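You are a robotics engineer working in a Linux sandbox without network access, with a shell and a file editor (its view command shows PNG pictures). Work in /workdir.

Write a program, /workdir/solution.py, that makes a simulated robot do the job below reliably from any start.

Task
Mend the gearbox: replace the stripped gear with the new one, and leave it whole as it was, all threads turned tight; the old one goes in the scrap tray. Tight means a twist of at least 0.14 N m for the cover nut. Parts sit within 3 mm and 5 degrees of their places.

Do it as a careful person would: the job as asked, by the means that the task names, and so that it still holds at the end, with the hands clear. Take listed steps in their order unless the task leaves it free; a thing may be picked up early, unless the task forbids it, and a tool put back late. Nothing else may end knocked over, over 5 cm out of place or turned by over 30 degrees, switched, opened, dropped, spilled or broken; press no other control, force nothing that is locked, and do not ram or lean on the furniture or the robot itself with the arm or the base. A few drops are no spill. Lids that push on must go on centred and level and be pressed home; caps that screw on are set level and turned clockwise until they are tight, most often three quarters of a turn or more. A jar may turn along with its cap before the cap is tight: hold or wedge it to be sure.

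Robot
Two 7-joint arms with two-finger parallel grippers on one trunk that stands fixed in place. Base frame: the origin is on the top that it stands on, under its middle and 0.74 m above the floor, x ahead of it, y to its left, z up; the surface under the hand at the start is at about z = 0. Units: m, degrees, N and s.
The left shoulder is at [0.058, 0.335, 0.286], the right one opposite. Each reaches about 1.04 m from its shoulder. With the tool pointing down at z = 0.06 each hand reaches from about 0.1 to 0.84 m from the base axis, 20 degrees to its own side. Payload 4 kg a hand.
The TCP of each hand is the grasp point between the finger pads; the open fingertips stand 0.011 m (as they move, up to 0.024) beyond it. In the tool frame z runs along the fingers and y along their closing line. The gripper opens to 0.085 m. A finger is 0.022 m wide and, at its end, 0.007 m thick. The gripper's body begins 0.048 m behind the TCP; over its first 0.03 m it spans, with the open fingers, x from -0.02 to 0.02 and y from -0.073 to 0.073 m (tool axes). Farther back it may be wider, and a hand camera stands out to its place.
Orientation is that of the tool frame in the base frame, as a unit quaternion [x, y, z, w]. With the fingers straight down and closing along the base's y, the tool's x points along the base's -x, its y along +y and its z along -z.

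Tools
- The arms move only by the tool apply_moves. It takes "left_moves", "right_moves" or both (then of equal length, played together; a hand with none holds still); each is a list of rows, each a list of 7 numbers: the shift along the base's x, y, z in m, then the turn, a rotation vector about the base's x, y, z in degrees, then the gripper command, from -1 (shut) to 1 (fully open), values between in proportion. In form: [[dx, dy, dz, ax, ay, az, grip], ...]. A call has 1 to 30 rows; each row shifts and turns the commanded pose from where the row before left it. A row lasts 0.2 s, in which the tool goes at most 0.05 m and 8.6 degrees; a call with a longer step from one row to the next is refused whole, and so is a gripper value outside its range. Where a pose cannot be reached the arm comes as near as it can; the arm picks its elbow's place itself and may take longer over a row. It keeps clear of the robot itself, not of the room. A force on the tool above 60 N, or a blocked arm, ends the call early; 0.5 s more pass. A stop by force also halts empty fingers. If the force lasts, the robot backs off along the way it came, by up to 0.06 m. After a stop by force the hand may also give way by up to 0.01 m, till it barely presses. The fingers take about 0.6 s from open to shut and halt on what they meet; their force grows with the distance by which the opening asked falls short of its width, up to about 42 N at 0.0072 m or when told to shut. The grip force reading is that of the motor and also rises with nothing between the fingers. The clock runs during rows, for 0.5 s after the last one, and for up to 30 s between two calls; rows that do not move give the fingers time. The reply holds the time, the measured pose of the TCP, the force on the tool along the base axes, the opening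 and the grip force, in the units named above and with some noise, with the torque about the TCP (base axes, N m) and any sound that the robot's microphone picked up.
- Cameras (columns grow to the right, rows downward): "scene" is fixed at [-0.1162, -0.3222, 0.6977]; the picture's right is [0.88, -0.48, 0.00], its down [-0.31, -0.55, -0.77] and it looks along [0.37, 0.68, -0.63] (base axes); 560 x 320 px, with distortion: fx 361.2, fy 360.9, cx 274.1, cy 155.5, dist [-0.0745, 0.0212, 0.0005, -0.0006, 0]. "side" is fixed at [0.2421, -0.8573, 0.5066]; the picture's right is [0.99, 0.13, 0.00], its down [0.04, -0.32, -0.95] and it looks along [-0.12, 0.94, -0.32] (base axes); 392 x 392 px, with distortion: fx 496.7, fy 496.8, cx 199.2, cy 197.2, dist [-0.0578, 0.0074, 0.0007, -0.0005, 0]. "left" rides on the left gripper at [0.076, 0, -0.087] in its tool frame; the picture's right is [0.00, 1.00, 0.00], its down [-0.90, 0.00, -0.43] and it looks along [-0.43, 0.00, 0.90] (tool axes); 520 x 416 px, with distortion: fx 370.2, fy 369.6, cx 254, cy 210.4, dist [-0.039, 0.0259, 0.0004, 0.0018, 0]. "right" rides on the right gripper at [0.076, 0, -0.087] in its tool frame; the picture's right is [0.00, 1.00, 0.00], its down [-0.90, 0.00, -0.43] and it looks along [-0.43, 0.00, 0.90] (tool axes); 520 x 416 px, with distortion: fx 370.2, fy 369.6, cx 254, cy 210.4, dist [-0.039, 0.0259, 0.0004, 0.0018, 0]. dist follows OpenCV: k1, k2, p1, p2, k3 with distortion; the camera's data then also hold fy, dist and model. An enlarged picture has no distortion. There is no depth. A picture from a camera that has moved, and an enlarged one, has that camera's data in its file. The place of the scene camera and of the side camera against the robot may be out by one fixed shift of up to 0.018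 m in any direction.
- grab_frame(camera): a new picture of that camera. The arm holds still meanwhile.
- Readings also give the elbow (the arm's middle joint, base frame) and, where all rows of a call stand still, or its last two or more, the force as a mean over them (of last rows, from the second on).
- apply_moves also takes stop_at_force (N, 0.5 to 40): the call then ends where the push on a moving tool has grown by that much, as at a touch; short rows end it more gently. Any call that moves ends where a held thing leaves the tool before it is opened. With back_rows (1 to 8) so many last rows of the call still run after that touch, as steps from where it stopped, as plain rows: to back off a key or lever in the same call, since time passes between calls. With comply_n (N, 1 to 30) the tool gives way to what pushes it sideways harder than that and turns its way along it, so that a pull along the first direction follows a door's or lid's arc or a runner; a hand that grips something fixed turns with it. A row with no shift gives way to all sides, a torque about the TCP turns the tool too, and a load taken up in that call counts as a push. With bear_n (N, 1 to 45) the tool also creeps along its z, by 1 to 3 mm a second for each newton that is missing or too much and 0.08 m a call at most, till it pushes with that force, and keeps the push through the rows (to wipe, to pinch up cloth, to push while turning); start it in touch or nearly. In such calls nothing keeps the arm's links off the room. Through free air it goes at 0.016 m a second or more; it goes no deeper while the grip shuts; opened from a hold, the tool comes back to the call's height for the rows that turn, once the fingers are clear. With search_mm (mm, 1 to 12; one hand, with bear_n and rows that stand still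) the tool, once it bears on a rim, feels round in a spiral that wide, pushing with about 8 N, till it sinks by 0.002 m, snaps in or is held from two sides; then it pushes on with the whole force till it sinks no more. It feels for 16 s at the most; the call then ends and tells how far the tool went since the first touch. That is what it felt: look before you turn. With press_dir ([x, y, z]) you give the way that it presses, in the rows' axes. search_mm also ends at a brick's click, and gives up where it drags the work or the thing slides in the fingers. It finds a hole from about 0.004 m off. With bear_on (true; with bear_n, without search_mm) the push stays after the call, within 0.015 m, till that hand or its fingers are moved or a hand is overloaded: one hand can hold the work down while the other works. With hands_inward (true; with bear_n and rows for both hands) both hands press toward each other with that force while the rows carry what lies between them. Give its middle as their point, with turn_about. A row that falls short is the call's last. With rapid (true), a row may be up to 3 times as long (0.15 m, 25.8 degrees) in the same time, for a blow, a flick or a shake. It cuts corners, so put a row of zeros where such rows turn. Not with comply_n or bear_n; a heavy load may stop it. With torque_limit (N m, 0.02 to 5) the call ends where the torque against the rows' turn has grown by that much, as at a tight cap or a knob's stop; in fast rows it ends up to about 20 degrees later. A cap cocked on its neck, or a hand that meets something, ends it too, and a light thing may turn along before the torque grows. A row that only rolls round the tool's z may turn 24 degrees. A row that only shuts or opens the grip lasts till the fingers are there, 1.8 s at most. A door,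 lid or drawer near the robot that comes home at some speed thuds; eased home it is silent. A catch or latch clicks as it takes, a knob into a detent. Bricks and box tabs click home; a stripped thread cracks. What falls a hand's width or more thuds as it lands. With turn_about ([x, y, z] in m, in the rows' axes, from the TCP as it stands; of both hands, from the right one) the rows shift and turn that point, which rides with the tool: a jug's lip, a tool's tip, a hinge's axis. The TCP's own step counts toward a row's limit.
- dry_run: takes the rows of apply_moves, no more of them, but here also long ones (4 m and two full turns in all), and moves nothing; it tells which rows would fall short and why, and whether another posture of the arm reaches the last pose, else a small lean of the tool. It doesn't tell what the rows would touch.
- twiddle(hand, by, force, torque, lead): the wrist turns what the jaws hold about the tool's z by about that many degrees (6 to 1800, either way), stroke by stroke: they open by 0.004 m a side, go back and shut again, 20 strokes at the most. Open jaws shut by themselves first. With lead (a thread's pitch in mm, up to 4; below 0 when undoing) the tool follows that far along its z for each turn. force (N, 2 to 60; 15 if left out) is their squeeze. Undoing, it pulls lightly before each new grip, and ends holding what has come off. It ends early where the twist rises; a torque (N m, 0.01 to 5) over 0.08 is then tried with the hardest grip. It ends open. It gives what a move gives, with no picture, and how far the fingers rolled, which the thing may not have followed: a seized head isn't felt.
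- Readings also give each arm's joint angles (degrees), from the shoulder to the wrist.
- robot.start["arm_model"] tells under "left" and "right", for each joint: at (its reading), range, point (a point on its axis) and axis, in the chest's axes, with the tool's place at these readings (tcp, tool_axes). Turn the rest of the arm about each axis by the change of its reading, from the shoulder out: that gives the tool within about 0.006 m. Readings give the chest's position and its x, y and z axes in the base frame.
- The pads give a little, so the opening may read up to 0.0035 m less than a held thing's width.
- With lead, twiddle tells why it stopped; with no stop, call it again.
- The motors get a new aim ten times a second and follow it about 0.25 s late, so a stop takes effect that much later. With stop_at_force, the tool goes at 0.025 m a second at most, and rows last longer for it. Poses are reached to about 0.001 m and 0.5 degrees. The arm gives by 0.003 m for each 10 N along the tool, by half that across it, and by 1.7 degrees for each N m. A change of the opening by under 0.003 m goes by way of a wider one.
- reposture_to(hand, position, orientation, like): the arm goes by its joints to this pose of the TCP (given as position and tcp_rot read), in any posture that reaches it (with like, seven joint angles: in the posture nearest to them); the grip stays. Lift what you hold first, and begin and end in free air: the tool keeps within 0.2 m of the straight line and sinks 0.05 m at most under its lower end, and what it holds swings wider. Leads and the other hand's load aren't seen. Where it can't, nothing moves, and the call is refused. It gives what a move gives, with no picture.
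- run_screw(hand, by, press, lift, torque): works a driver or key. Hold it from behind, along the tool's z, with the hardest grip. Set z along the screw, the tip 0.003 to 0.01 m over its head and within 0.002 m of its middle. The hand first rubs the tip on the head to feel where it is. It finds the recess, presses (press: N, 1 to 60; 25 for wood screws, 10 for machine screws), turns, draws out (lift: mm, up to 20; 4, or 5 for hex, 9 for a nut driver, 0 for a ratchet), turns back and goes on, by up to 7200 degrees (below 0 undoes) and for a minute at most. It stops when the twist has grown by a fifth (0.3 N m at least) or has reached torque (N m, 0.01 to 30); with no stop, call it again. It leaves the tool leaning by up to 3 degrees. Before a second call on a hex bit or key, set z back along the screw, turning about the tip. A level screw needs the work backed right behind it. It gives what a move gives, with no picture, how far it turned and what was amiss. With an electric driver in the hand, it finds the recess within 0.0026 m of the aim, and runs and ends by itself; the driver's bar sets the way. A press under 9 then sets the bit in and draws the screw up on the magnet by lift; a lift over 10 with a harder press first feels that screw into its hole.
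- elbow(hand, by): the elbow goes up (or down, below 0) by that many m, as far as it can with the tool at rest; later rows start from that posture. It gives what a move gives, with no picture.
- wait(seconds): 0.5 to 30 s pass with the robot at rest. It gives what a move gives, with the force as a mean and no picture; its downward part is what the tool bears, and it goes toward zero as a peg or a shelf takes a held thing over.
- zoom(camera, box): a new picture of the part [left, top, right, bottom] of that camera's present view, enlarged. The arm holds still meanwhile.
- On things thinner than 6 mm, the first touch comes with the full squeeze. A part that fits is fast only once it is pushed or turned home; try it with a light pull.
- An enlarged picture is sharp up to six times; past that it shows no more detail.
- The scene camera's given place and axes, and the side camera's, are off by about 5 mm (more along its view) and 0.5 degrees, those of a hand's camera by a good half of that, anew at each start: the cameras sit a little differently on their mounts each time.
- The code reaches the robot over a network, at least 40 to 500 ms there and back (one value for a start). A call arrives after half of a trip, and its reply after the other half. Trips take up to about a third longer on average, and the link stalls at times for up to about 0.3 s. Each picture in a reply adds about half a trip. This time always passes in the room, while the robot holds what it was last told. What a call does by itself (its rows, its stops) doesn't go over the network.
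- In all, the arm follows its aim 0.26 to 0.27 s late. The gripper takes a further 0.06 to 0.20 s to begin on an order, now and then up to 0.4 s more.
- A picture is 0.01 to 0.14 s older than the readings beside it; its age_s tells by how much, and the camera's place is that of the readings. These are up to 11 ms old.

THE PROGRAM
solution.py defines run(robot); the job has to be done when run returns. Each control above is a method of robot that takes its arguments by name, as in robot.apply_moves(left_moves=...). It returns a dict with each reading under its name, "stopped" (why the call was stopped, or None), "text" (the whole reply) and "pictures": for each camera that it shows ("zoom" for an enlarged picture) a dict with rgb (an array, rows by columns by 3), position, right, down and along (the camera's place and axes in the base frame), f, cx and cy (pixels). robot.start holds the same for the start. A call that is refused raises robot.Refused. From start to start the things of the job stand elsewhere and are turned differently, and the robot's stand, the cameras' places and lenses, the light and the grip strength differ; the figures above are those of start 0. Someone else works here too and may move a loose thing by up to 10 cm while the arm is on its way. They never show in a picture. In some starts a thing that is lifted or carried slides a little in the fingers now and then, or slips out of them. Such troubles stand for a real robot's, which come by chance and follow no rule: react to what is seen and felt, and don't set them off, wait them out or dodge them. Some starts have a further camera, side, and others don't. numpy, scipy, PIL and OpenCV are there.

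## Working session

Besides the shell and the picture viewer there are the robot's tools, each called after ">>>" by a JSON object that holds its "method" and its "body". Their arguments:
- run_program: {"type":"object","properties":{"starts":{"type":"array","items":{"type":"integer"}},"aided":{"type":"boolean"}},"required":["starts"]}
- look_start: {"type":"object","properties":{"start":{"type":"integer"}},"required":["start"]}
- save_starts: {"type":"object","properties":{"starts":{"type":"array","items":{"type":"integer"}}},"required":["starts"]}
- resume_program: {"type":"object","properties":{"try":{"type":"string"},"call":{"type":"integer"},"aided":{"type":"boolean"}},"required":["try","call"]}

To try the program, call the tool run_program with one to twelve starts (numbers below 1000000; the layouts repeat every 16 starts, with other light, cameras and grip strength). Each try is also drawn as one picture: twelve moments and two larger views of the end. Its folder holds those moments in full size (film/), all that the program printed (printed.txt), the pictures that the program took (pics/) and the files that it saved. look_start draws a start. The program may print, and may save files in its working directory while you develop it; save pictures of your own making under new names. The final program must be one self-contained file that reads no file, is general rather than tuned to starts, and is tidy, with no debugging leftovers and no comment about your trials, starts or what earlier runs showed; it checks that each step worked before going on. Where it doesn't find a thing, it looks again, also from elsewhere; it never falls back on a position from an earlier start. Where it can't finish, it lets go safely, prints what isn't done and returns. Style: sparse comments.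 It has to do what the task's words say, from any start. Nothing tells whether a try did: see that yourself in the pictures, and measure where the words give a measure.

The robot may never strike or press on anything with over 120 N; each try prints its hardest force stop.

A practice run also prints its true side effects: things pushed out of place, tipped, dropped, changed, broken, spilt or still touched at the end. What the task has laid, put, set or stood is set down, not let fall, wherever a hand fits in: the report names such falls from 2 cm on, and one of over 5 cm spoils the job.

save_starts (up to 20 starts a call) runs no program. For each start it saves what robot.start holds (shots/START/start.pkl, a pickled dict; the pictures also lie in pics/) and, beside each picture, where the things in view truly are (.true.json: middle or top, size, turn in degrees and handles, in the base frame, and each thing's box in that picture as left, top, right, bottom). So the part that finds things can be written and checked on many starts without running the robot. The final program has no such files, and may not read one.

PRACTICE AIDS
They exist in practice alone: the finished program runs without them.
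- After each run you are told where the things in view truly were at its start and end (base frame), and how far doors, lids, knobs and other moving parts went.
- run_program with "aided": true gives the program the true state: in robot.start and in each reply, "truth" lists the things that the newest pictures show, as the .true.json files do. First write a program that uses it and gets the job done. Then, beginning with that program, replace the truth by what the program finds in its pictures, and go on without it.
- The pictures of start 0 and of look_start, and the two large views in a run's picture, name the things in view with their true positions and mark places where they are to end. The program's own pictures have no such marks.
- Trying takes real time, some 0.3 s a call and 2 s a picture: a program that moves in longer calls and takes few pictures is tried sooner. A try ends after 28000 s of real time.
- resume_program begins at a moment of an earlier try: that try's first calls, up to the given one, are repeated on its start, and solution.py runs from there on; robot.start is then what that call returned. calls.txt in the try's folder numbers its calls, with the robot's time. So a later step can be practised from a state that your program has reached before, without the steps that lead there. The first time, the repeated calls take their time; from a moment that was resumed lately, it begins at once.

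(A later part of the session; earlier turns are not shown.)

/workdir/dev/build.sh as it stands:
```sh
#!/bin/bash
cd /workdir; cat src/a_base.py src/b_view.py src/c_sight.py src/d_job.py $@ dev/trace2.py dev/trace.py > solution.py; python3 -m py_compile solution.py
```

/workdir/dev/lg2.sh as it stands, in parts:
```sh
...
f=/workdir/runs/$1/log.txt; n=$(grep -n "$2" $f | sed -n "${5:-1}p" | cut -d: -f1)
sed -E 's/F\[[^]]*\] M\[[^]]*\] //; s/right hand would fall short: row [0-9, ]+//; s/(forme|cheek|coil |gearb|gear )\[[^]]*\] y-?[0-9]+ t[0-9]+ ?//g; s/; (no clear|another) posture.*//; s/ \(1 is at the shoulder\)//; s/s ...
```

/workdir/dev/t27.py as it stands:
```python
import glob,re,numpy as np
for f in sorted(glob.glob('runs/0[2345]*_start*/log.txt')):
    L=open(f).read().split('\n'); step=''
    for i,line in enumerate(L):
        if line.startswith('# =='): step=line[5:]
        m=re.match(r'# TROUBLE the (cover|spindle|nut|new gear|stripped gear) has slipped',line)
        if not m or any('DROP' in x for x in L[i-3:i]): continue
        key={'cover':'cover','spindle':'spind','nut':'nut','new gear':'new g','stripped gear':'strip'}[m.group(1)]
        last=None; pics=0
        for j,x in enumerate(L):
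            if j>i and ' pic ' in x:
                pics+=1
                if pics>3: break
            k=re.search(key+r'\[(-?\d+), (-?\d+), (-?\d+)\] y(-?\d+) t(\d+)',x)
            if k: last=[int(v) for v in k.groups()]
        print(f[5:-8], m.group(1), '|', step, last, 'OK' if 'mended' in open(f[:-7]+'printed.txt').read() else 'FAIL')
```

View /workdir/tmp/a.png

```text
read_image /workdir/tmp/a.png failed: ret.returncode=1, ret.stderr=b'convert: the picture is 1520x9120 pixels; each side may be at most 4096\n'
```

```bash
cd /workdir && sed -n '/cover has slipped/,$p' runs/051_start79/log.txt | grep "pic inspect" | head -6 | cut -d' ' -f1 | tr '\n' ' ' > tmp/n.txt; python3 dev/pv.py 3 460 '051_start79' $(cat tmp/n.txt); grep -B4 "cover has slipped" runs/051_start79/log.txt | cut -c1-220; python3 dev/t27.py 2>&1 | tail -30
```

```text
6
432 app2 t647.7 [191.0 -78.9 31.4] y-224.9 l-0.2 F[0.1, 1.0, -0.2] M[-0.02, -0.01, -0.01] w54.2 g33 stop=5 E[4, -7, 62] cover[191, -79, 15] y-45 t0 
# == seat cover
433 dry ok
434 app19 t653.1 [160.2 190.4 121.7] y-269.7 l-0.6 F[0.5, -1.2, 2.6] M[0.05, -0.08, 0.02] w9.7 g33  E[-3, -3, 57] spind[159, 173, 57] y174 t1 cover[171, 192, 80] y-89 t63 stopped in row 19 (right hand): the held thing le
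# TROUBLE the cover has slipped out
031_start5 nut | set down nut [160, 277, 70, -98, 0] OK
032_start20 cover | set down cover [221, -37, 4, -35, 0] OK
032_start20 cover | pick cover [221, -36, 4, -34, 0] OK
032_start24 spindle | put in cover [1, 239, 31, -94, 0] OK
032_start25 cover | seat cover [-2, 159, 4, -91, 0] OK
035_start30 spindle | set down spindle [210, 226, 11, 115, 104] FAIL
035_start31 cover | seat cover [213, -6, 17, -111, 30] FAIL
035_start41 cover | set down cover [227, -24, 4, -80, 0] FAIL
040_start46 cover | set down cover [229, 151, 4, -82, 0] FAIL
046_start68 cover | set down cover [226, 33, 4, -96, 0] OK
046_start73 cover | set down cover [192, 91, 11, -69, 8] OK
047_start78 nut | set down nut [113, 127, 10, 122, 90] FAIL
047_start84 nut | set down nut [199, 86, 10, 70, 90] OK
047_start86 nut | seat nut [187, 66, 7, -7, 180] FAIL
051_start79 cover | seat cover [168, 191, 78, -91, 56] FAIL
```

View /workdir/tmp/a.png

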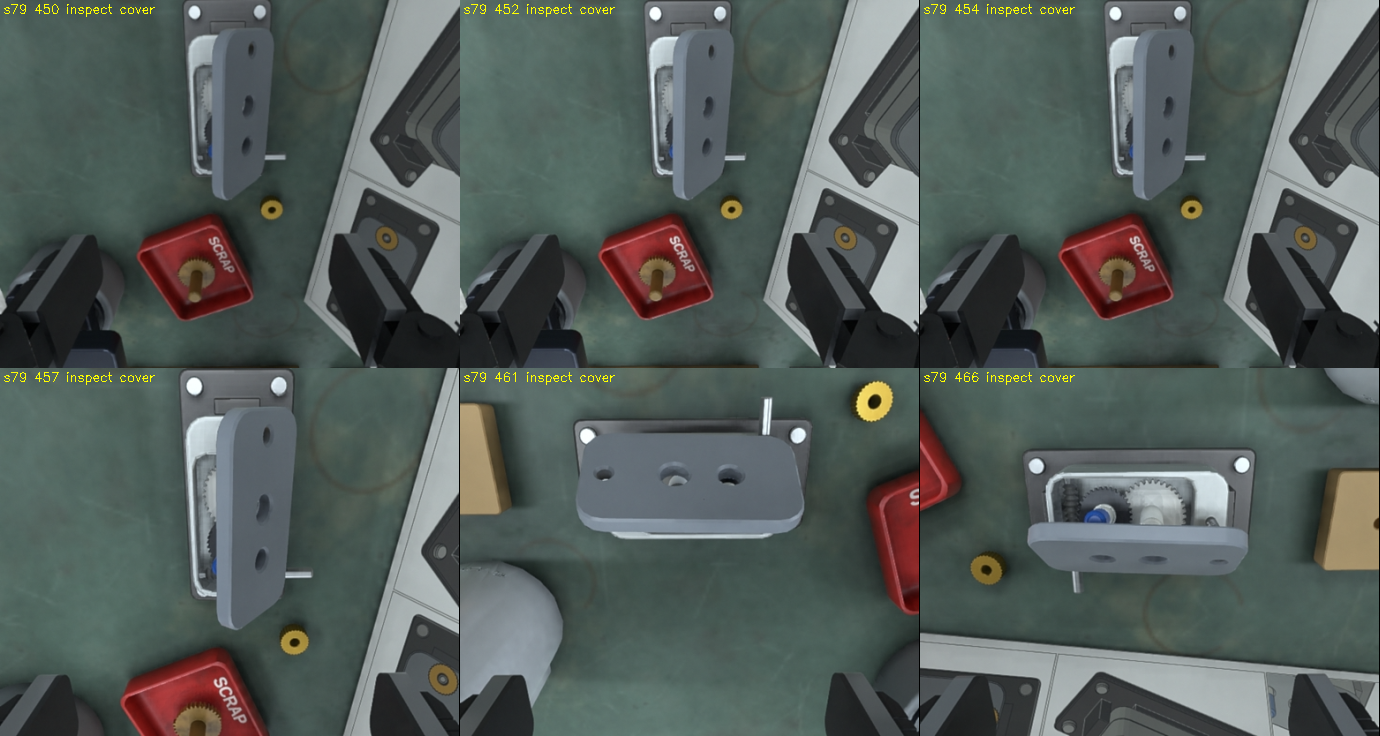

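```bash
cd /workdir && dev/build.sh dev/x8.py
```

```text
(no output)
```

>>> {"method": "run_program", "body": {"starts": [66,72,74,64,69,75], "aided": true}}

```text
start 66: the program ran to its end; ended at 587 s after 453 calls; force stops 3, the hardest at 65 N; side effects: none; picture: runs/054_start66/film.png
truly, at the start (base frame, m): new gear middle [0.241, 0.186, 0.024], turned 70.0 degrees; clutch spindle middle [0.16, 0.173, 0.057], turned -90.0 degrees; gear cover middle [0.16, 0.19, 0.058], turned -90.0 degrees; cover nut middle [0.16, 0.228, 0.069], turned -90.0 degrees; stripped gear middle [0.16, 0.197, 0.046], turned -90.0 degrees; scrap tray top [0.044, 0.172, 0.004], turned -12.0 degrees; gearbox leaflet middle [0.391, 0.178, 0.133], turned -90.0 degrees; former cheek middle [0.213, -0.192, 0.02], turned -88.0 degrees; gear block middle [0.17, 0.335, 0.009], turned -90.0 degrees
truly, at the end (base frame, m): new gear middle [0.241, 0.186, 0.024], turned 70.0 degrees; clutch spindle middle [0.16, 0.173, 0.057], turned -90.0 degrees; gear cover middle [0.105, 0.268, 0.008], turned -134.0 degrees; cover nut middle [0.16, 0.081, 0.007], turned 58.0 degrees; stripped gear middle [0.16, 0.197, 0.046], turned -90.0 degrees; scrap tray top [0.044, 0.172, 0.004], turned -12.0 degrees; gear block middle [0.17, 0.339, 0.009], turned -90.0 degrees; scrap tray middle [0.044, 0.172, 0.013], turned -12.0 degrees; gearbox leaflet middle [0.391, 0.178, 0.133], turned -90.0 degrees
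[ -83 -138    4] y33 t180 ok 276 s []
[-44  76  11] y-135 t166 FAILED ['cover had to be drawn into the open', 'hand was stopped on its way', 'hand was stopped on its way', 'hand was stopped on its way']
The gearbox is mended.
sim 587 s, real 764 s, 453 calls

start 72: the program ran to its end; ended at 729 s after 344 calls; force stops 0; side effects: none; picture: runs/054_start72/film.png
truly, at the start (base frame, m): new gear middle [0.242, 0.301, 0.024], turned -83.0 degrees; clutch spindle middle [0.16, 0.173, 0.057], turned -90.0 degrees; gear cover middle [0.16, 0.19, 0.058], turned -90.0 degrees; cover nut middle [0.16, 0.228, 0.069], turned -90.0 degrees; stripped gear middle [0.16, 0.197, 0.046], turned -90.0 degrees; scrap tray top [0.175, 0.06, 0.004], turned 11.0 degrees; gearbox leaflet middle [0.384, 0.19, 0.133], turned -90.0 degrees; scrap tray middle [0.175, 0.06, 0.013], turned 11.0 degrees; gear block middle [0.17, 0.335, 0.009], turned -90.0 degrees
truly, at the end (base frame, m): new gear middle [0.255, 0.348, 0.014], turned 112.0 degrees; clutch spindle middle [0.16, 0.173, 0.057], turned -90.0 degrees; gear cover middle [0.238, 0.176, 0.004], turned -96.0 degrees; cover nut middle [0.06, 0.13, 0.007], turned 55.0 degrees; stripped gear middle [0.16, 0.197, 0.046], turned -90.0 degrees; scrap tray top [0.175, 0.06, 0.004], turned 11.0 degrees; gearbox leaflet middle [0.384, 0.19, 0.133], turned -90.0 degrees; scrap tray middle [0.175, 0.06, 0.013], turned 11.0 degrees; gear block middle [0.17, 0.335, 0.009], turned -90.0 degrees; former cheek middle [0.213, -0.192, 0.02], turned -88.0 degrees; former cheek middle [0.125, -0.192, 0.02], turned -90.0 degrees; cheek rest middle [0.125, -0.192, 0.009], turned -90.0 degrees
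[-73  -5   4] y-88 t0 ok 378 s ['cover had to be drawn into the open']
[63 33  4] y-96 t0 FAILED ['cover had to be drawn into the open', 'cover had to be drawn into the open', 'cover had to be drawn into the open', 'cover had to be drawn into the open']
The gearbox is mended.
sim 728 s, real 929 s, 344 calls

start 74: the program ran to its end; ended at 1080 s after 697 calls; force stops 0; side effects: none; picture: runs/054_start74/film.png
truly, at the start (base frame, m): new gear middle [0.064, 0.218, 0.024], turned -33.0 degrees; clutch spindle middle [0.16, 0.173, 0.057], turned -90.0 degrees; gear cover middle [0.16, 0.19, 0.058], turned -90.0 degrees; cover nut middle [0.16, 0.228, 0.069], turned -90.0 degrees; stripped gear middle [0.16, 0.197, 0.046], turned -90.0 degrees; scrap tray top [0.126, 0.012, 0.004], turned -117.0 degrees; gearbox leaflet middle [0.356, 0.119, 0.133], turned -91.0 degrees; gear block middle [0.17, 0.335, 0.009], turned -90.0 degrees; scrap tray middle [0.126, 0.012, 0.013], turned -117.0 degrees
truly, at the end (base frame, m): new gear middle [0.064, 0.218, 0.024], turned -33.0 degrees; clutch spindle middle [0.16, 0.173, 0.057], turned -90.0 degrees; gear cover middle [0.221, 0.239, 0.032], turned 177.0 degrees; cover nut middle [0.061, 0.13, 0.007], turned 55.0 degrees; stripped gear middle [0.16, 0.197, 0.046], turned -90.0 degrees; scrap tray top [0.126, 0.012, 0.004], turned -117.0 degrees; gearbox leaflet middle [0.356, 0.119, 0.133], turned -91.0 degrees; scrap tray middle [0.126, 0.012, 0.013], turned -117.0 degrees; former cheek middle [0.213, -0.192, 0.02], turned -88.0 degrees; former cheek middle [0.125, -0.192, 0.02], turned -90.0 degrees; cheek rest middle [0.125, -0.192, 0.009], turned -90.0 degrees; former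 cheek middle [0.037, -0.192, 0.02], turned -92.0 degrees; gear block middle [0.17, 0.335, 0.009], turned -90.0 degrees; coil former leaflet middle [0.384, -0.36, 0.133], turned -90.0 degrees
[61 49 32] y177 t35 FAILED ['cover had to be drawn into the open', 'cover had to be drawn into the open', 'cover is out of reach']
The gearbox is mended.
sim 1080 s, real 1475 s, 697 calls

start 64: the program ran to its end; ended at 575 s after 346 calls; force stops 0; side effects: none; picture: runs/054_start64/film.png
truly, at the start (base frame, m): new gear middle [0.262, 0.419, 0.024], turned -95.0 degrees; clutch spindle middle [0.16, 0.173, 0.057], turned -90.0 degrees; gear cover middle [0.16, 0.19, 0.058], turned -90.0 degrees; cover nut middle [0.16, 0.228, 0.069], turned -90.0 degrees; stripped gear middle [0.16, 0.197, 0.046], turned -90.0 degrees; scrap tray top [0.177, 0.039, 0.004], turned -106.0 degrees; gearbox leaflet middle [0.391, 0.153, 0.133], turned -90.0 degrees; scrap tray middle [0.177, 0.039, 0.013], turned -106.0 degrees; former cheek middle [0.213, -0.192, 0.02], turned -88.0 degrees; coil former leaflet middle [0.384, -0.36, 0.133], turned -90.0 degrees; former cheek middle [0.125, -0.192, 0.02], turned -90.0 degrees; cheek rest middle [0.125, -0.192, 0.009], turned -90.0 degrees
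truly, at the end (base frame, m): new gear middle [0.262, 0.419, 0.024], turned -95.0 degrees; clutch spindle middle [0.16, 0.173, 0.057], turned -90.0 degrees; gear cover middle [0.098, 0.244, 0.031], turned -22.0 degrees; cover nut middle [0.08, 0.121, 0.007], turned 32.0 degrees; stripped gear middle [0.16, 0.197, 0.046], turned -90.0 degrees; scrap tray top [0.177, 0.039, 0.004], turned -106.0 degrees; gear block middle [0.17, 0.335, 0.009], turned -90.0 degrees; scrap tray middle [0.177, 0.039, 0.013], turned -106.0 degrees; gearbox leaflet middle [0.391, 0.153, 0.133], turned -90.0 degrees; former cheek middle [0.125, -0.192, 0.02], turned -90.0 degrees; former cheek middle [0.213, -0.192, 0.02], turned -88.0 degrees; cheek rest middle [0.125, -0.192, 0.009], turned -90.0 degrees
[-62  54  31] y-22 t35 FAILED ['STUCK']
The gearbox is mended.
sim 575 s, real 798 s, 346 calls

start 69: the program ran to its end; ended at 539 s after 359 calls; force stops 0; side effects: none; picture: runs/054_start69/film.png
truly, at the start (base frame, m): new gear middle [0.229, 0.102, 0.024], turned -15.0 degrees; clutch spindle middle [0.16, 0.223, 0.057], turned -90.0 degrees; gear cover middle [0.16, 0.24, 0.058], turned -90.0 degrees; cover nut middle [0.16, 0.278, 0.069], turned -90.0 degrees; stripped gear middle [0.16, 0.247, 0.046], turned -90.0 degrees; scrap tray top [0.071, 0.169, 0.004], turned -8.0 degrees; gearbox leaflet middle [0.385, 0.264, 0.133], turned -88.0 degrees; former cheek middle [0.213, -0.142, 0.02], turned -88.0 degrees; gear block middle [0.17, 0.385, 0.009], turned -90.0 degrees; coil former leaflet middle [0.384, -0.31, 0.133], turned -90.0 degrees
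truly, at the end (base frame, m): new gear middle [0.229, 0.102, 0.024], turned -15.0 degrees; clutch spindle middle [0.16, 0.223, 0.057], turned -89.0 degrees; gear cover middle [0.238, 0.281, 0.008], turned -164.0 degrees; cover nut middle [0.161, 0.11, 0.007], turned -119.0 degrees; stripped gear middle [0.16, 0.247, 0.046], turned -90.0 degrees; scrap tray top [0.071, 0.169, 0.004], turned -8.0 degrees; gearbox leaflet middle [0.385, 0.264, 0.133], turned -88.0 degrees; gear block middle [0.17, 0.385, 0.009], turned -90.0 degrees; scrap tray middle [0.071, 0.169, 0.013], turned -8.0 degrees
[-83 -60  21] y-118 t15 ok 325 s []
[78 42  8] y-164 t5 FAILED ['cover is not where it was', 'cover is not where it was', 'cover is not where it was', 'cover is not where it was']
The gearbox is mended.
sim 539 s, real 706 s, 359 calls

start 75: the program ran to its end; ended at 697 s after 529 calls; force stops 0; side effects: none; picture: runs/054_start75/film.png
truly, at the start (base frame, m): new gear middle [0.081, 0.05, 0.024], turned -161.0 degrees; clutch spindle middle [0.16, 0.173, 0.057], turned -90.0 degrees; gear cover middle [0.16, 0.19, 0.058], turned -90.0 degrees; cover nut middle [0.16, 0.228, 0.069], turned -90.0 degrees; stripped gear middle [0.16, 0.197, 0.046], turned -90.0 degrees; scrap tray top [0.196, 0.071, 0.004], turned -80.0 degrees; gearbox leaflet middle [0.362, 0.207, 0.133], turned -89.0 degrees; scrap tray middle [0.196, 0.071, 0.013], turned -80.0 degrees; former cheek middle [0.213, -0.192, 0.02], turned -88.0 degrees
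truly, at the end (base frame, m): new gear middle [0.081, 0.05, 0.024], turned -161.0 degrees; clutch spindle middle [0.16, 0.173, 0.057], turned -88.0 degrees; gear cover middle [0.16, -0.059, 0.004], turned -105.0 degrees; cover nut middle [0.06, 0.131, 0.007], turned 62.0 degrees; stripped gear middle [0.16, 0.197, 0.046], turned -88.0 degrees; scrap tray top [0.196, 0.07, 0.004], turned -79.0 degrees; former cheek middle [0.125, -0.192, 0.02], turned -90.0 degrees; former cheek middle [0.213, -0.192, 0.02], turned -88.0 degrees; scrap tray middle [0.196, 0.07, 0.013], turned -79.0 degrees; cheek rest middle [0.125, -0.192, 0.009], turned -90.0 degrees; former cheek middle [0.037, -0.192, 0.02], turned -92.0 degrees; gearbox leaflet middle [0.362, 0.207, 0.133], turned -89.0 degrees; coil former leaflet middle [0.384, -0.36, 0.133], turned -90.0 degrees; narrow wedge block middle [0.065, 0.985, 0.009], turned -90.0 degrees; gear block middle [0.17, 0.335, 0.009], turned -90.0 degrees
[-114   11    4] y-39 t180 ok 247 s []
[-90  36   4] y-101 t180 ok 57 s []
[-80  51   4] y-75 t180 ok 114 s ['cover had to be drawn into the open']
[-125    2    4] y-90 t0 ok 53 s []
[-57   0   9] y-103 t8 ok 159 s ['cover had to be drawn into the open', 'cover had to be drawn into the open']
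The gearbox is mended.
sim 697 s, real 980 s, 529 calls
```

```bash
cd /workdir && wc -l src/*.py solution.py && n=$(grep -n DROP runs/054_start66/log.txt | tail -1 | cut -d: -f1); tail -n +$n runs/054_start66/log.txt | sed -E 's/M\[[^]]*\]//; s/right hand would fall short: row [0-9, ]+//; s/forme\[[^]]*\] y-?[0-9]+ t[0-9]+//' | awk '{ if ($2=="dry") { d++; if (d<=1) print } else { if (d>1) print "  ..." d " dry"; d=0; print } }' | grep -v " pic " | cut -c1-230 | tail -75
```

```text
   450 src/a_base.py
   236 src/b_view.py
   147 src/c_sight.py
  1017 src/d_job.py
  1940 solution.py
  3790 total
306 app1 t451.6 [158.7 228.3 83.4] y-45.9 l25.0 F[7.4, 14.6, 0.5]  w5.6 g41  E[21, -8, 59] 
307 dry ok
308 app11 t455.5 [159.0 229.4 84.1] y-71.4 l26.0 F[0.2, 0.2, -0.1]  w5.6 g41  E[22, -10, 60] stops so far: 1, the hardest at 64 N | stopped in row 6 (right hand): the force on the tool passed its limit at 64 N (the readings are fr
# TROUBLE the hand was stopped on its way
309 app1 t456.6 [159.0 229.4 83.9] y-71.6 l26.0 F[0.8, 0.4, 0.3]  w13.4 g0  E[22, -10, 60] stops so far: 1, the hardest at 64 N
310 app8 t459.0 [159.0 229.4 119.5] y-71.6 l26.0 F[0.1, -0.1, -0.6]  w13.4 g0 stop=10 E[21, -13, 62] stops so far: 1, the hardest at 64 N
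# == find cover
311 app1 t460.6 [159.0 229.4 119.1] y-71.6 l26.0 F[0.1, 0.7, 0.3]  w85.1 g0  E[21, -13, 62] stops so far: 1, the hardest at 64 N
312 dry ok
  ...12 dry
324 app10 t466.6 [162.6 249.5 166.2] y-132.7 l-2.5 F[0.4, -0.6, 0.1]  w85.1 g0  E[11, -3, 57] stops so far: 1, the hardest at 64 N
325 app7 t468.7 [166.9 266.2 202.4] y-180.1 l-25.0 F[0.0, 0.3, 0.6]  w85.1 g0  E[18, -2, 54] stops so far: 1, the hardest at 64 N
# lying 0.48 err [-3.1, -0.3, -4.0] t1/171
327 dry ok
  ...9 dry
336 app7 t474.9 [111.9 257.3 108.8] y-225.0 l-25.0 F[-0.1, -0.1, 0.4]  w85.1 g0  E[11, -5, 60] stops so far: 1, the hardest at 64 N
338 wai t476.4 [111.9 257.2 108.5] y-224.8 l-25.0 F[-0.3, -0.5, 0.1]  w85.1 g0 seco=0.5 E[11, -5, 60] stops so far: 1, the hardest at 64 N
340 wai t479.0 [111.8 257.2 108.5] y-224.8 l-25.0 F[-0.4, -1.0, 0.3]  w85.1 g0 seco=1.5 E[11, -5, 60] stops so far: 1, the hardest at 64 N
# watch 0.37 err [-0.3, 0.5, -4.0] t0/171
# velocity [-0.0084, -0.0136, 0.0] 0.33 0.32
342 dry ok
  ...8 dry
350 app2 t483.5 [112.7 256.8 108.3] y-224.8 l-25.0 F[0.2, -0.3, -0.2]  w85.1 g0  E[11, -5, 60] stops so far: 1, the hardest at 64 N
352 dry ok
  ...16 dry
368 app15 t491.5 [105.1 180.7 89.8] y-169.7 l5.7 F[0.1, 0.6, -0.9]  w85.1 g0  E[3, -6, 61] stops so far: 1, the hardest at 64 N
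369 app6 t494.4 [52.3 219.3 82.6] y-135.1 l25.0 F[0.2, -1.3, -0.3]  w85.1 g0  E[0, -7, 61] stops so far: 1, the hardest at 64 N
371 dry ok
  ...2 dry
373 app17 t499.5 [151.6 217.1 83.5] y-45.0 l25.3 F[1.2, 0.0, -0.9]  w85.1 g0  E[38, -14, 49] stops so far: 1, the hardest at 64 N
374 elb t503.1 [151.2 218.3 83.1] y-45.0 l25.3 F[0.6, 0.3, 0.0]  w85.1 g0 by=0.3 E[22, -9, 59] right hand out of reach, approached as far as the arm can: row 1 | stops so far: 1, the hardest at 64 N
# inspect cover 0.64 err [-0.2, -0.9, -0.3] t7/171 
# == pick cover
376 app1 t513.4 [160.2 226.6 83.7] y-45.6 l25.4 F[9.1, 18.0, 0.4]  w5.7 g40  E[22, -9, 59] stops so far: 1, the hardest at 64 N
377 dry ok
378 app10 t515.8 [159.2 227.8 84.5] y-81.7 l26.2 F[0.9, 0.6, 0.9]  w6.1 g41  E[15, -8, 62] stops so far: 2, the hardest at 65 N | stopped in row 7 (right hand): the force on the tool passed its limit at 65 N (the readings are from
# TROUBLE the hand was stopped on its way
379 app1 t517.0 [159.1 227.7 84.4] y-81.8 l26.1 F[-0.4, -0.5, 0.4]  w14.5 g0  E[14, -9, 62] stops so far: 2, the hardest at 65 N
380 app8 t519.3 [158.3 228.2 119.9] y-81.7 l26.1 F[-0.2, 0.4, 0.8]  w14.5 g0 stop=10 E[12, -11, 64] stops so far: 2, the hardest at 65 N
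# == find cover
381 app1 t520.9 [158.2 228.0 120.4] y-81.8 l26.1 F[-0.5, 0.0, 0.7]  w85.1 g0  E[12, -11, 64] stops so far: 2, the hardest at 65 N
382 dry ok
  ...12 dry
394 app15 t527.7 [167.8 263.0 196.3] y-173.4 l-21.3 F[0.6, -0.1, -0.5]  w85.1 g0  E[11, 1, 52] stops so far: 2, the hardest at 65 N
395 app1 t528.7 [167.6 266.2 202.4] y-180.3 l-25.0 F[0.0, -0.1, 0.1]  w85.1 g0  E[12, 1, 53] stops so far: 2, the hardest at 65 N
# lying 0.48 err [-3.0, -0.2, -4.0] t1/171
397 dry ok
  ...9 dry
406 app7 t535.2 [113.6 257.9 108.7] y-225.0 l-25.0 F[0.2, -0.4, 0.0]  w85.1 g0  E[4, -2, 57] stops so far: 2, the hardest at 65 N
408 wai t536.8 [113.1 258.0 108.6] y-224.7 l-25.0 F[1.1, 0.7, 0.4]  w85.1 g0 seco=0.5 E[3, -2, 57] stops so far: 2, the hardest at 65 N
410 wai t539.4 [113.1 258.1 108.7] y-224.7 l-25.0 F[0.8, -0.1, 0.1]  w85.1 g0 seco=1.5 E[3, -2, 57] stops so far: 2, the hardest at 65 N
# watch 0.39 err [-0.6, 0.3, -4.0] t0/171
# velocity [0.0219, 0.0311, 0.0] 0.33 0.33
412 dry ok
  ...8 dry
420 app2 t543.6 [112.8 257.0 107.5] y-225.3 l-25.0 F[-0.7, -0.1, 0.8]  w85.1 g0  E[3, -2, 57] stops so far: 2, the hardest at 65 N
422 dry ok
  ...16 dry
438 app19 t553.9 [62.9 211.3 89.3] y-141.7 l21.4 F[0.6, -0.8, -0.4]  w85.1 g0  E[-2, -7, 61] stops so far: 2, the hardest at 65 N
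439 elb t555.0 [62.9 211.4 89.7] y-141.9 l21.4 F[-0.3, 0.8, -0.6]  w85.1 g0 by=0.3 E[-2, -7, 61] right hand out of reach, approached as far as the arm can: row 1 | stops so far: 2, the hardest at 65 N
440 app2 t556.8 [53.9 218.2 82.3] y-134.6 l25.2 F[-0.2, -0.5, -0.1]  w85.1 g0  E[-1, -7, 61] stops so far: 2, the hardest at 65 N
442 dry ok
  ...2 dry
444 app17 t561.8 [150.3 218.3 83.1] y-45.2 l24.9 F[-0.6, 0.2, -0.9]  w85.1 g0  E[37, -13, 49] stops so far: 2, the hardest at 65 N
445 elb t565.6 [150.1 218.4 82.9] y-45.2 l25.0 F[0.6, -0.1, -0.2]  w85.1 g0 by=0.3 E[20, -9, 59] right hand out of reach, approached as far as the arm can: row 1 | stops so far: 2, the hardest at 65 N
# inspect cover 0.64 err [-0.4, -0.7, -0.4] t7/171 
# == pick cover
447 app1 t576.6 [159.7 227.2 83.4] y-45.9 l25.1 F[9.4, 18.3, -0.5]  w5.6 g41  E[21, -8, 59] stops so far: 2, the hardest at 65 N
448 dry ok
449 app11 t580.4 [159.2 228.2 84.1] y-70.6 l26.1 F[-0.3, -0.2, 0.2]  w5.6 g41  E[23, -10, 60] stops so far: 3, the hardest at 65 N | stopped in row 6 (right hand): the force on the tool passed its limit at 63 N (the readings are f
# TROUBLE the hand was stopped on its way
450 app1 t581.5 [159.2 228.1 84.0] y-70.4 l26.1 F[0.7, 0.3, -0.5]  w13.7 g0  E[23, -10, 60] stops so far: 3, the hardest at 65 N
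451 app8 t583.9 [159.1 227.5 119.7] y-70.6 l26.1 F[0.1, 0.0, 0.6]  w13.7 g0 stop=10 E[22, -12, 62] stops so far: 3, the hardest at 65 N
452 app6 t585.8 [158.9 228.4 219.9] y-70.6 l26.1 F[0.2, 0.7, -1.0]  w13.7 g0  E[19, -17, 66] stops so far: 3, the hardest at 65 N
453 app1 t587.4 [158.7 228.5 219.4] y-70.4 l26.1 F[0.6, 0.2, 0.0]  w85.3 g0  E[19, -17, 66] stops so far: 3, the hardest at 65 N
```

```bash
cd /workdir && for s in 69 64; do echo "=== $s"; n=$(grep -n DROP runs/054_start$s/log.txt | tail -1 | cut -d: -f1); tail -n +$n runs/054_start$s/log.txt | grep -E "^#" | cut -c1-170 | head -32; done
```

```text
=== 69
# DROP [78 42  8] y-164 t5
# TROUBLE the cover is dropped
# == find cover
# lying 0.54 err [0.8, -2.0, -4.0] t0/5
# watch 0.60 err [-0.8, -0.8, -4.0] t1/5
# velocity [-0.0039, 0.0083, 0.0] 0.49 0.49
# inspect cover 0.64 err [-0.6, -0.2, -4.0] t2/5 
# == pick cover
# look cover 0.41 err [0.8, 0.2, -4.0] t0/5
# TROUBLE the cover is not where it was
# == find cover
# lying 0.50 err [0.3, -0.0, -4.0] t0/5
# watch 0.58 err [0.3, -0.2, -4.0] t1/5
# velocity [0.0098, 0.0117, -0.0] 0.51 0.52
# inspect cover 0.64 err [-0.8, -0.2, -4.0] t2/5 
# == pick cover
# look cover 0.41 err [1.1, -0.1, -4.0] t0/5
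# TROUBLE the cover is not where it was
# == find cover
# lying 0.50 err [0.2, -0.6, -4.0] t0/5
# watch 0.58 err [0.2, 0.2, -4.0] t1/5
# velocity [0.0042, 0.0073, 0.0] 0.51 0.51
# inspect cover 0.65 err [-0.8, -0.3, -4.0] t2/5 
# == pick cover
# look cover 0.41 err [1.2, 0.1, -4.0] t0/5
# TROUBLE the cover is not where it was
# == find cover
# lying 0.51 err [0.3, 0.1, -4.0] t0/5
# watch 0.58 err [0.2, -0.1, -4.0] t1/5
# velocity [-0.0295, -0.0087, 0.0] 0.52 0.51
# inspect cover 0.64 err [-0.6, -0.2, -4.0] t2/5 
# == pick cover
=== 64
# DROP [-62  54  31] y-22 t35
# TROUBLE the cover is dropped
# == find cover
# lying 0.23 err [-7.0, 10.4, -27.0] t0/35
# lying 0.26 err [7.1, -0.3, -27.0] t0/35
# lying 0.28 err [-7.1, -4.1, -27.0] t0/35
# guesses [('0.24 0.64', 'err [35.5, -18.1, 3.5] t102/35'), ('0.22 0.64', 'err [36.3, -17.8, 4.7] t100/35'), ('0.20 0.64', 'err [34.2, -16.1, 5.0] t95/35'), ('0.19 0.65',
# watch 0.28 err [-2.1, -10.0, -27.0] t0/35
# inspect cover 0.25 err [43.8, -22.6, -5.5] t90/35 
# lying 0.22 err [29.8, 2.1, -27.0] t0/35
# lying 0.25 err [-0.1, -8.2, -27.0] t0/35
# lying 0.21 err [7.5, 5.5, -27.0] t0/35
# lying 0.24 err [3.4, -7.5, -27.0] t0/35
# guesses [('0.31 0.59', 'err [199.1, -183.7, 1.9] t92/35'), ('0.27 0.63', 'err [79.5, -54.5, -2.2] t74/35'), ('0.18 0.62', 'err [52.1, -20.6, 43.8] t74/35'), ('0.12 0.55
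# watch 0.00 None
# inspect cover 0.41 err [202.4, -192.5, -5.0] t87/35 printed
# watch 0.21 err [56.1, -6.1, -27.0] t0/35
# inspect cover 0.33 err [80.9, -51.1, 13.0] t83/35 
# watch 0.20 err [19.9, -24.8, -27.0] t0/35
# inspect cover 0.24 err [45.1, -18.2, 27.0] t1/35 
# lying 0.07 err [-159.5, -95.3, -27.0] t0/35
# lying 0.22 err [-2.0, -15.9, -27.0] t0/35
# lying 0.23 err [-3.0, 14.4, -27.0] t0/35
# lying 0.11 err [-222.7, -110.6, -27.0] t0/35
# guesses [('0.21 0.58', 'err [58.5, -47.1, 20.1] t80/35'), ('0.20 0.59', 'err [56.8, -51.0, 12.4] t90/35'), ('0.20 0.59', 'err [58.2, -51.7, 14.7] t89/35'), ('0.15 0.50'
# watch 0.27 err [2.4, -7.2, -27.0] t0/35
# inspect cover 0.25 err [58.2, -45.2, 31.8] t75/35 
# lying 0.18 err [19.1, -2.1, -27.0] t0/35
# lying 0.19 err [16.8, -28.9, -27.0] t0/35
# lying 0.19 err [10.0, 7.7, -27.0] t0/35
# lying 0.24 err [2.9, -8.0, -27.0] t0/35
# guesses [('0.27 0.64', 'err [80.4, -54.7, -2.1] t75/35'), ('0.16 0.62', 'err [39.5, -17.3, 13.9] t75/35'), ('0.16 0.62', 'err [48.1, -18.5, 37.7] t77/35'), ('0.14 0.56'
```

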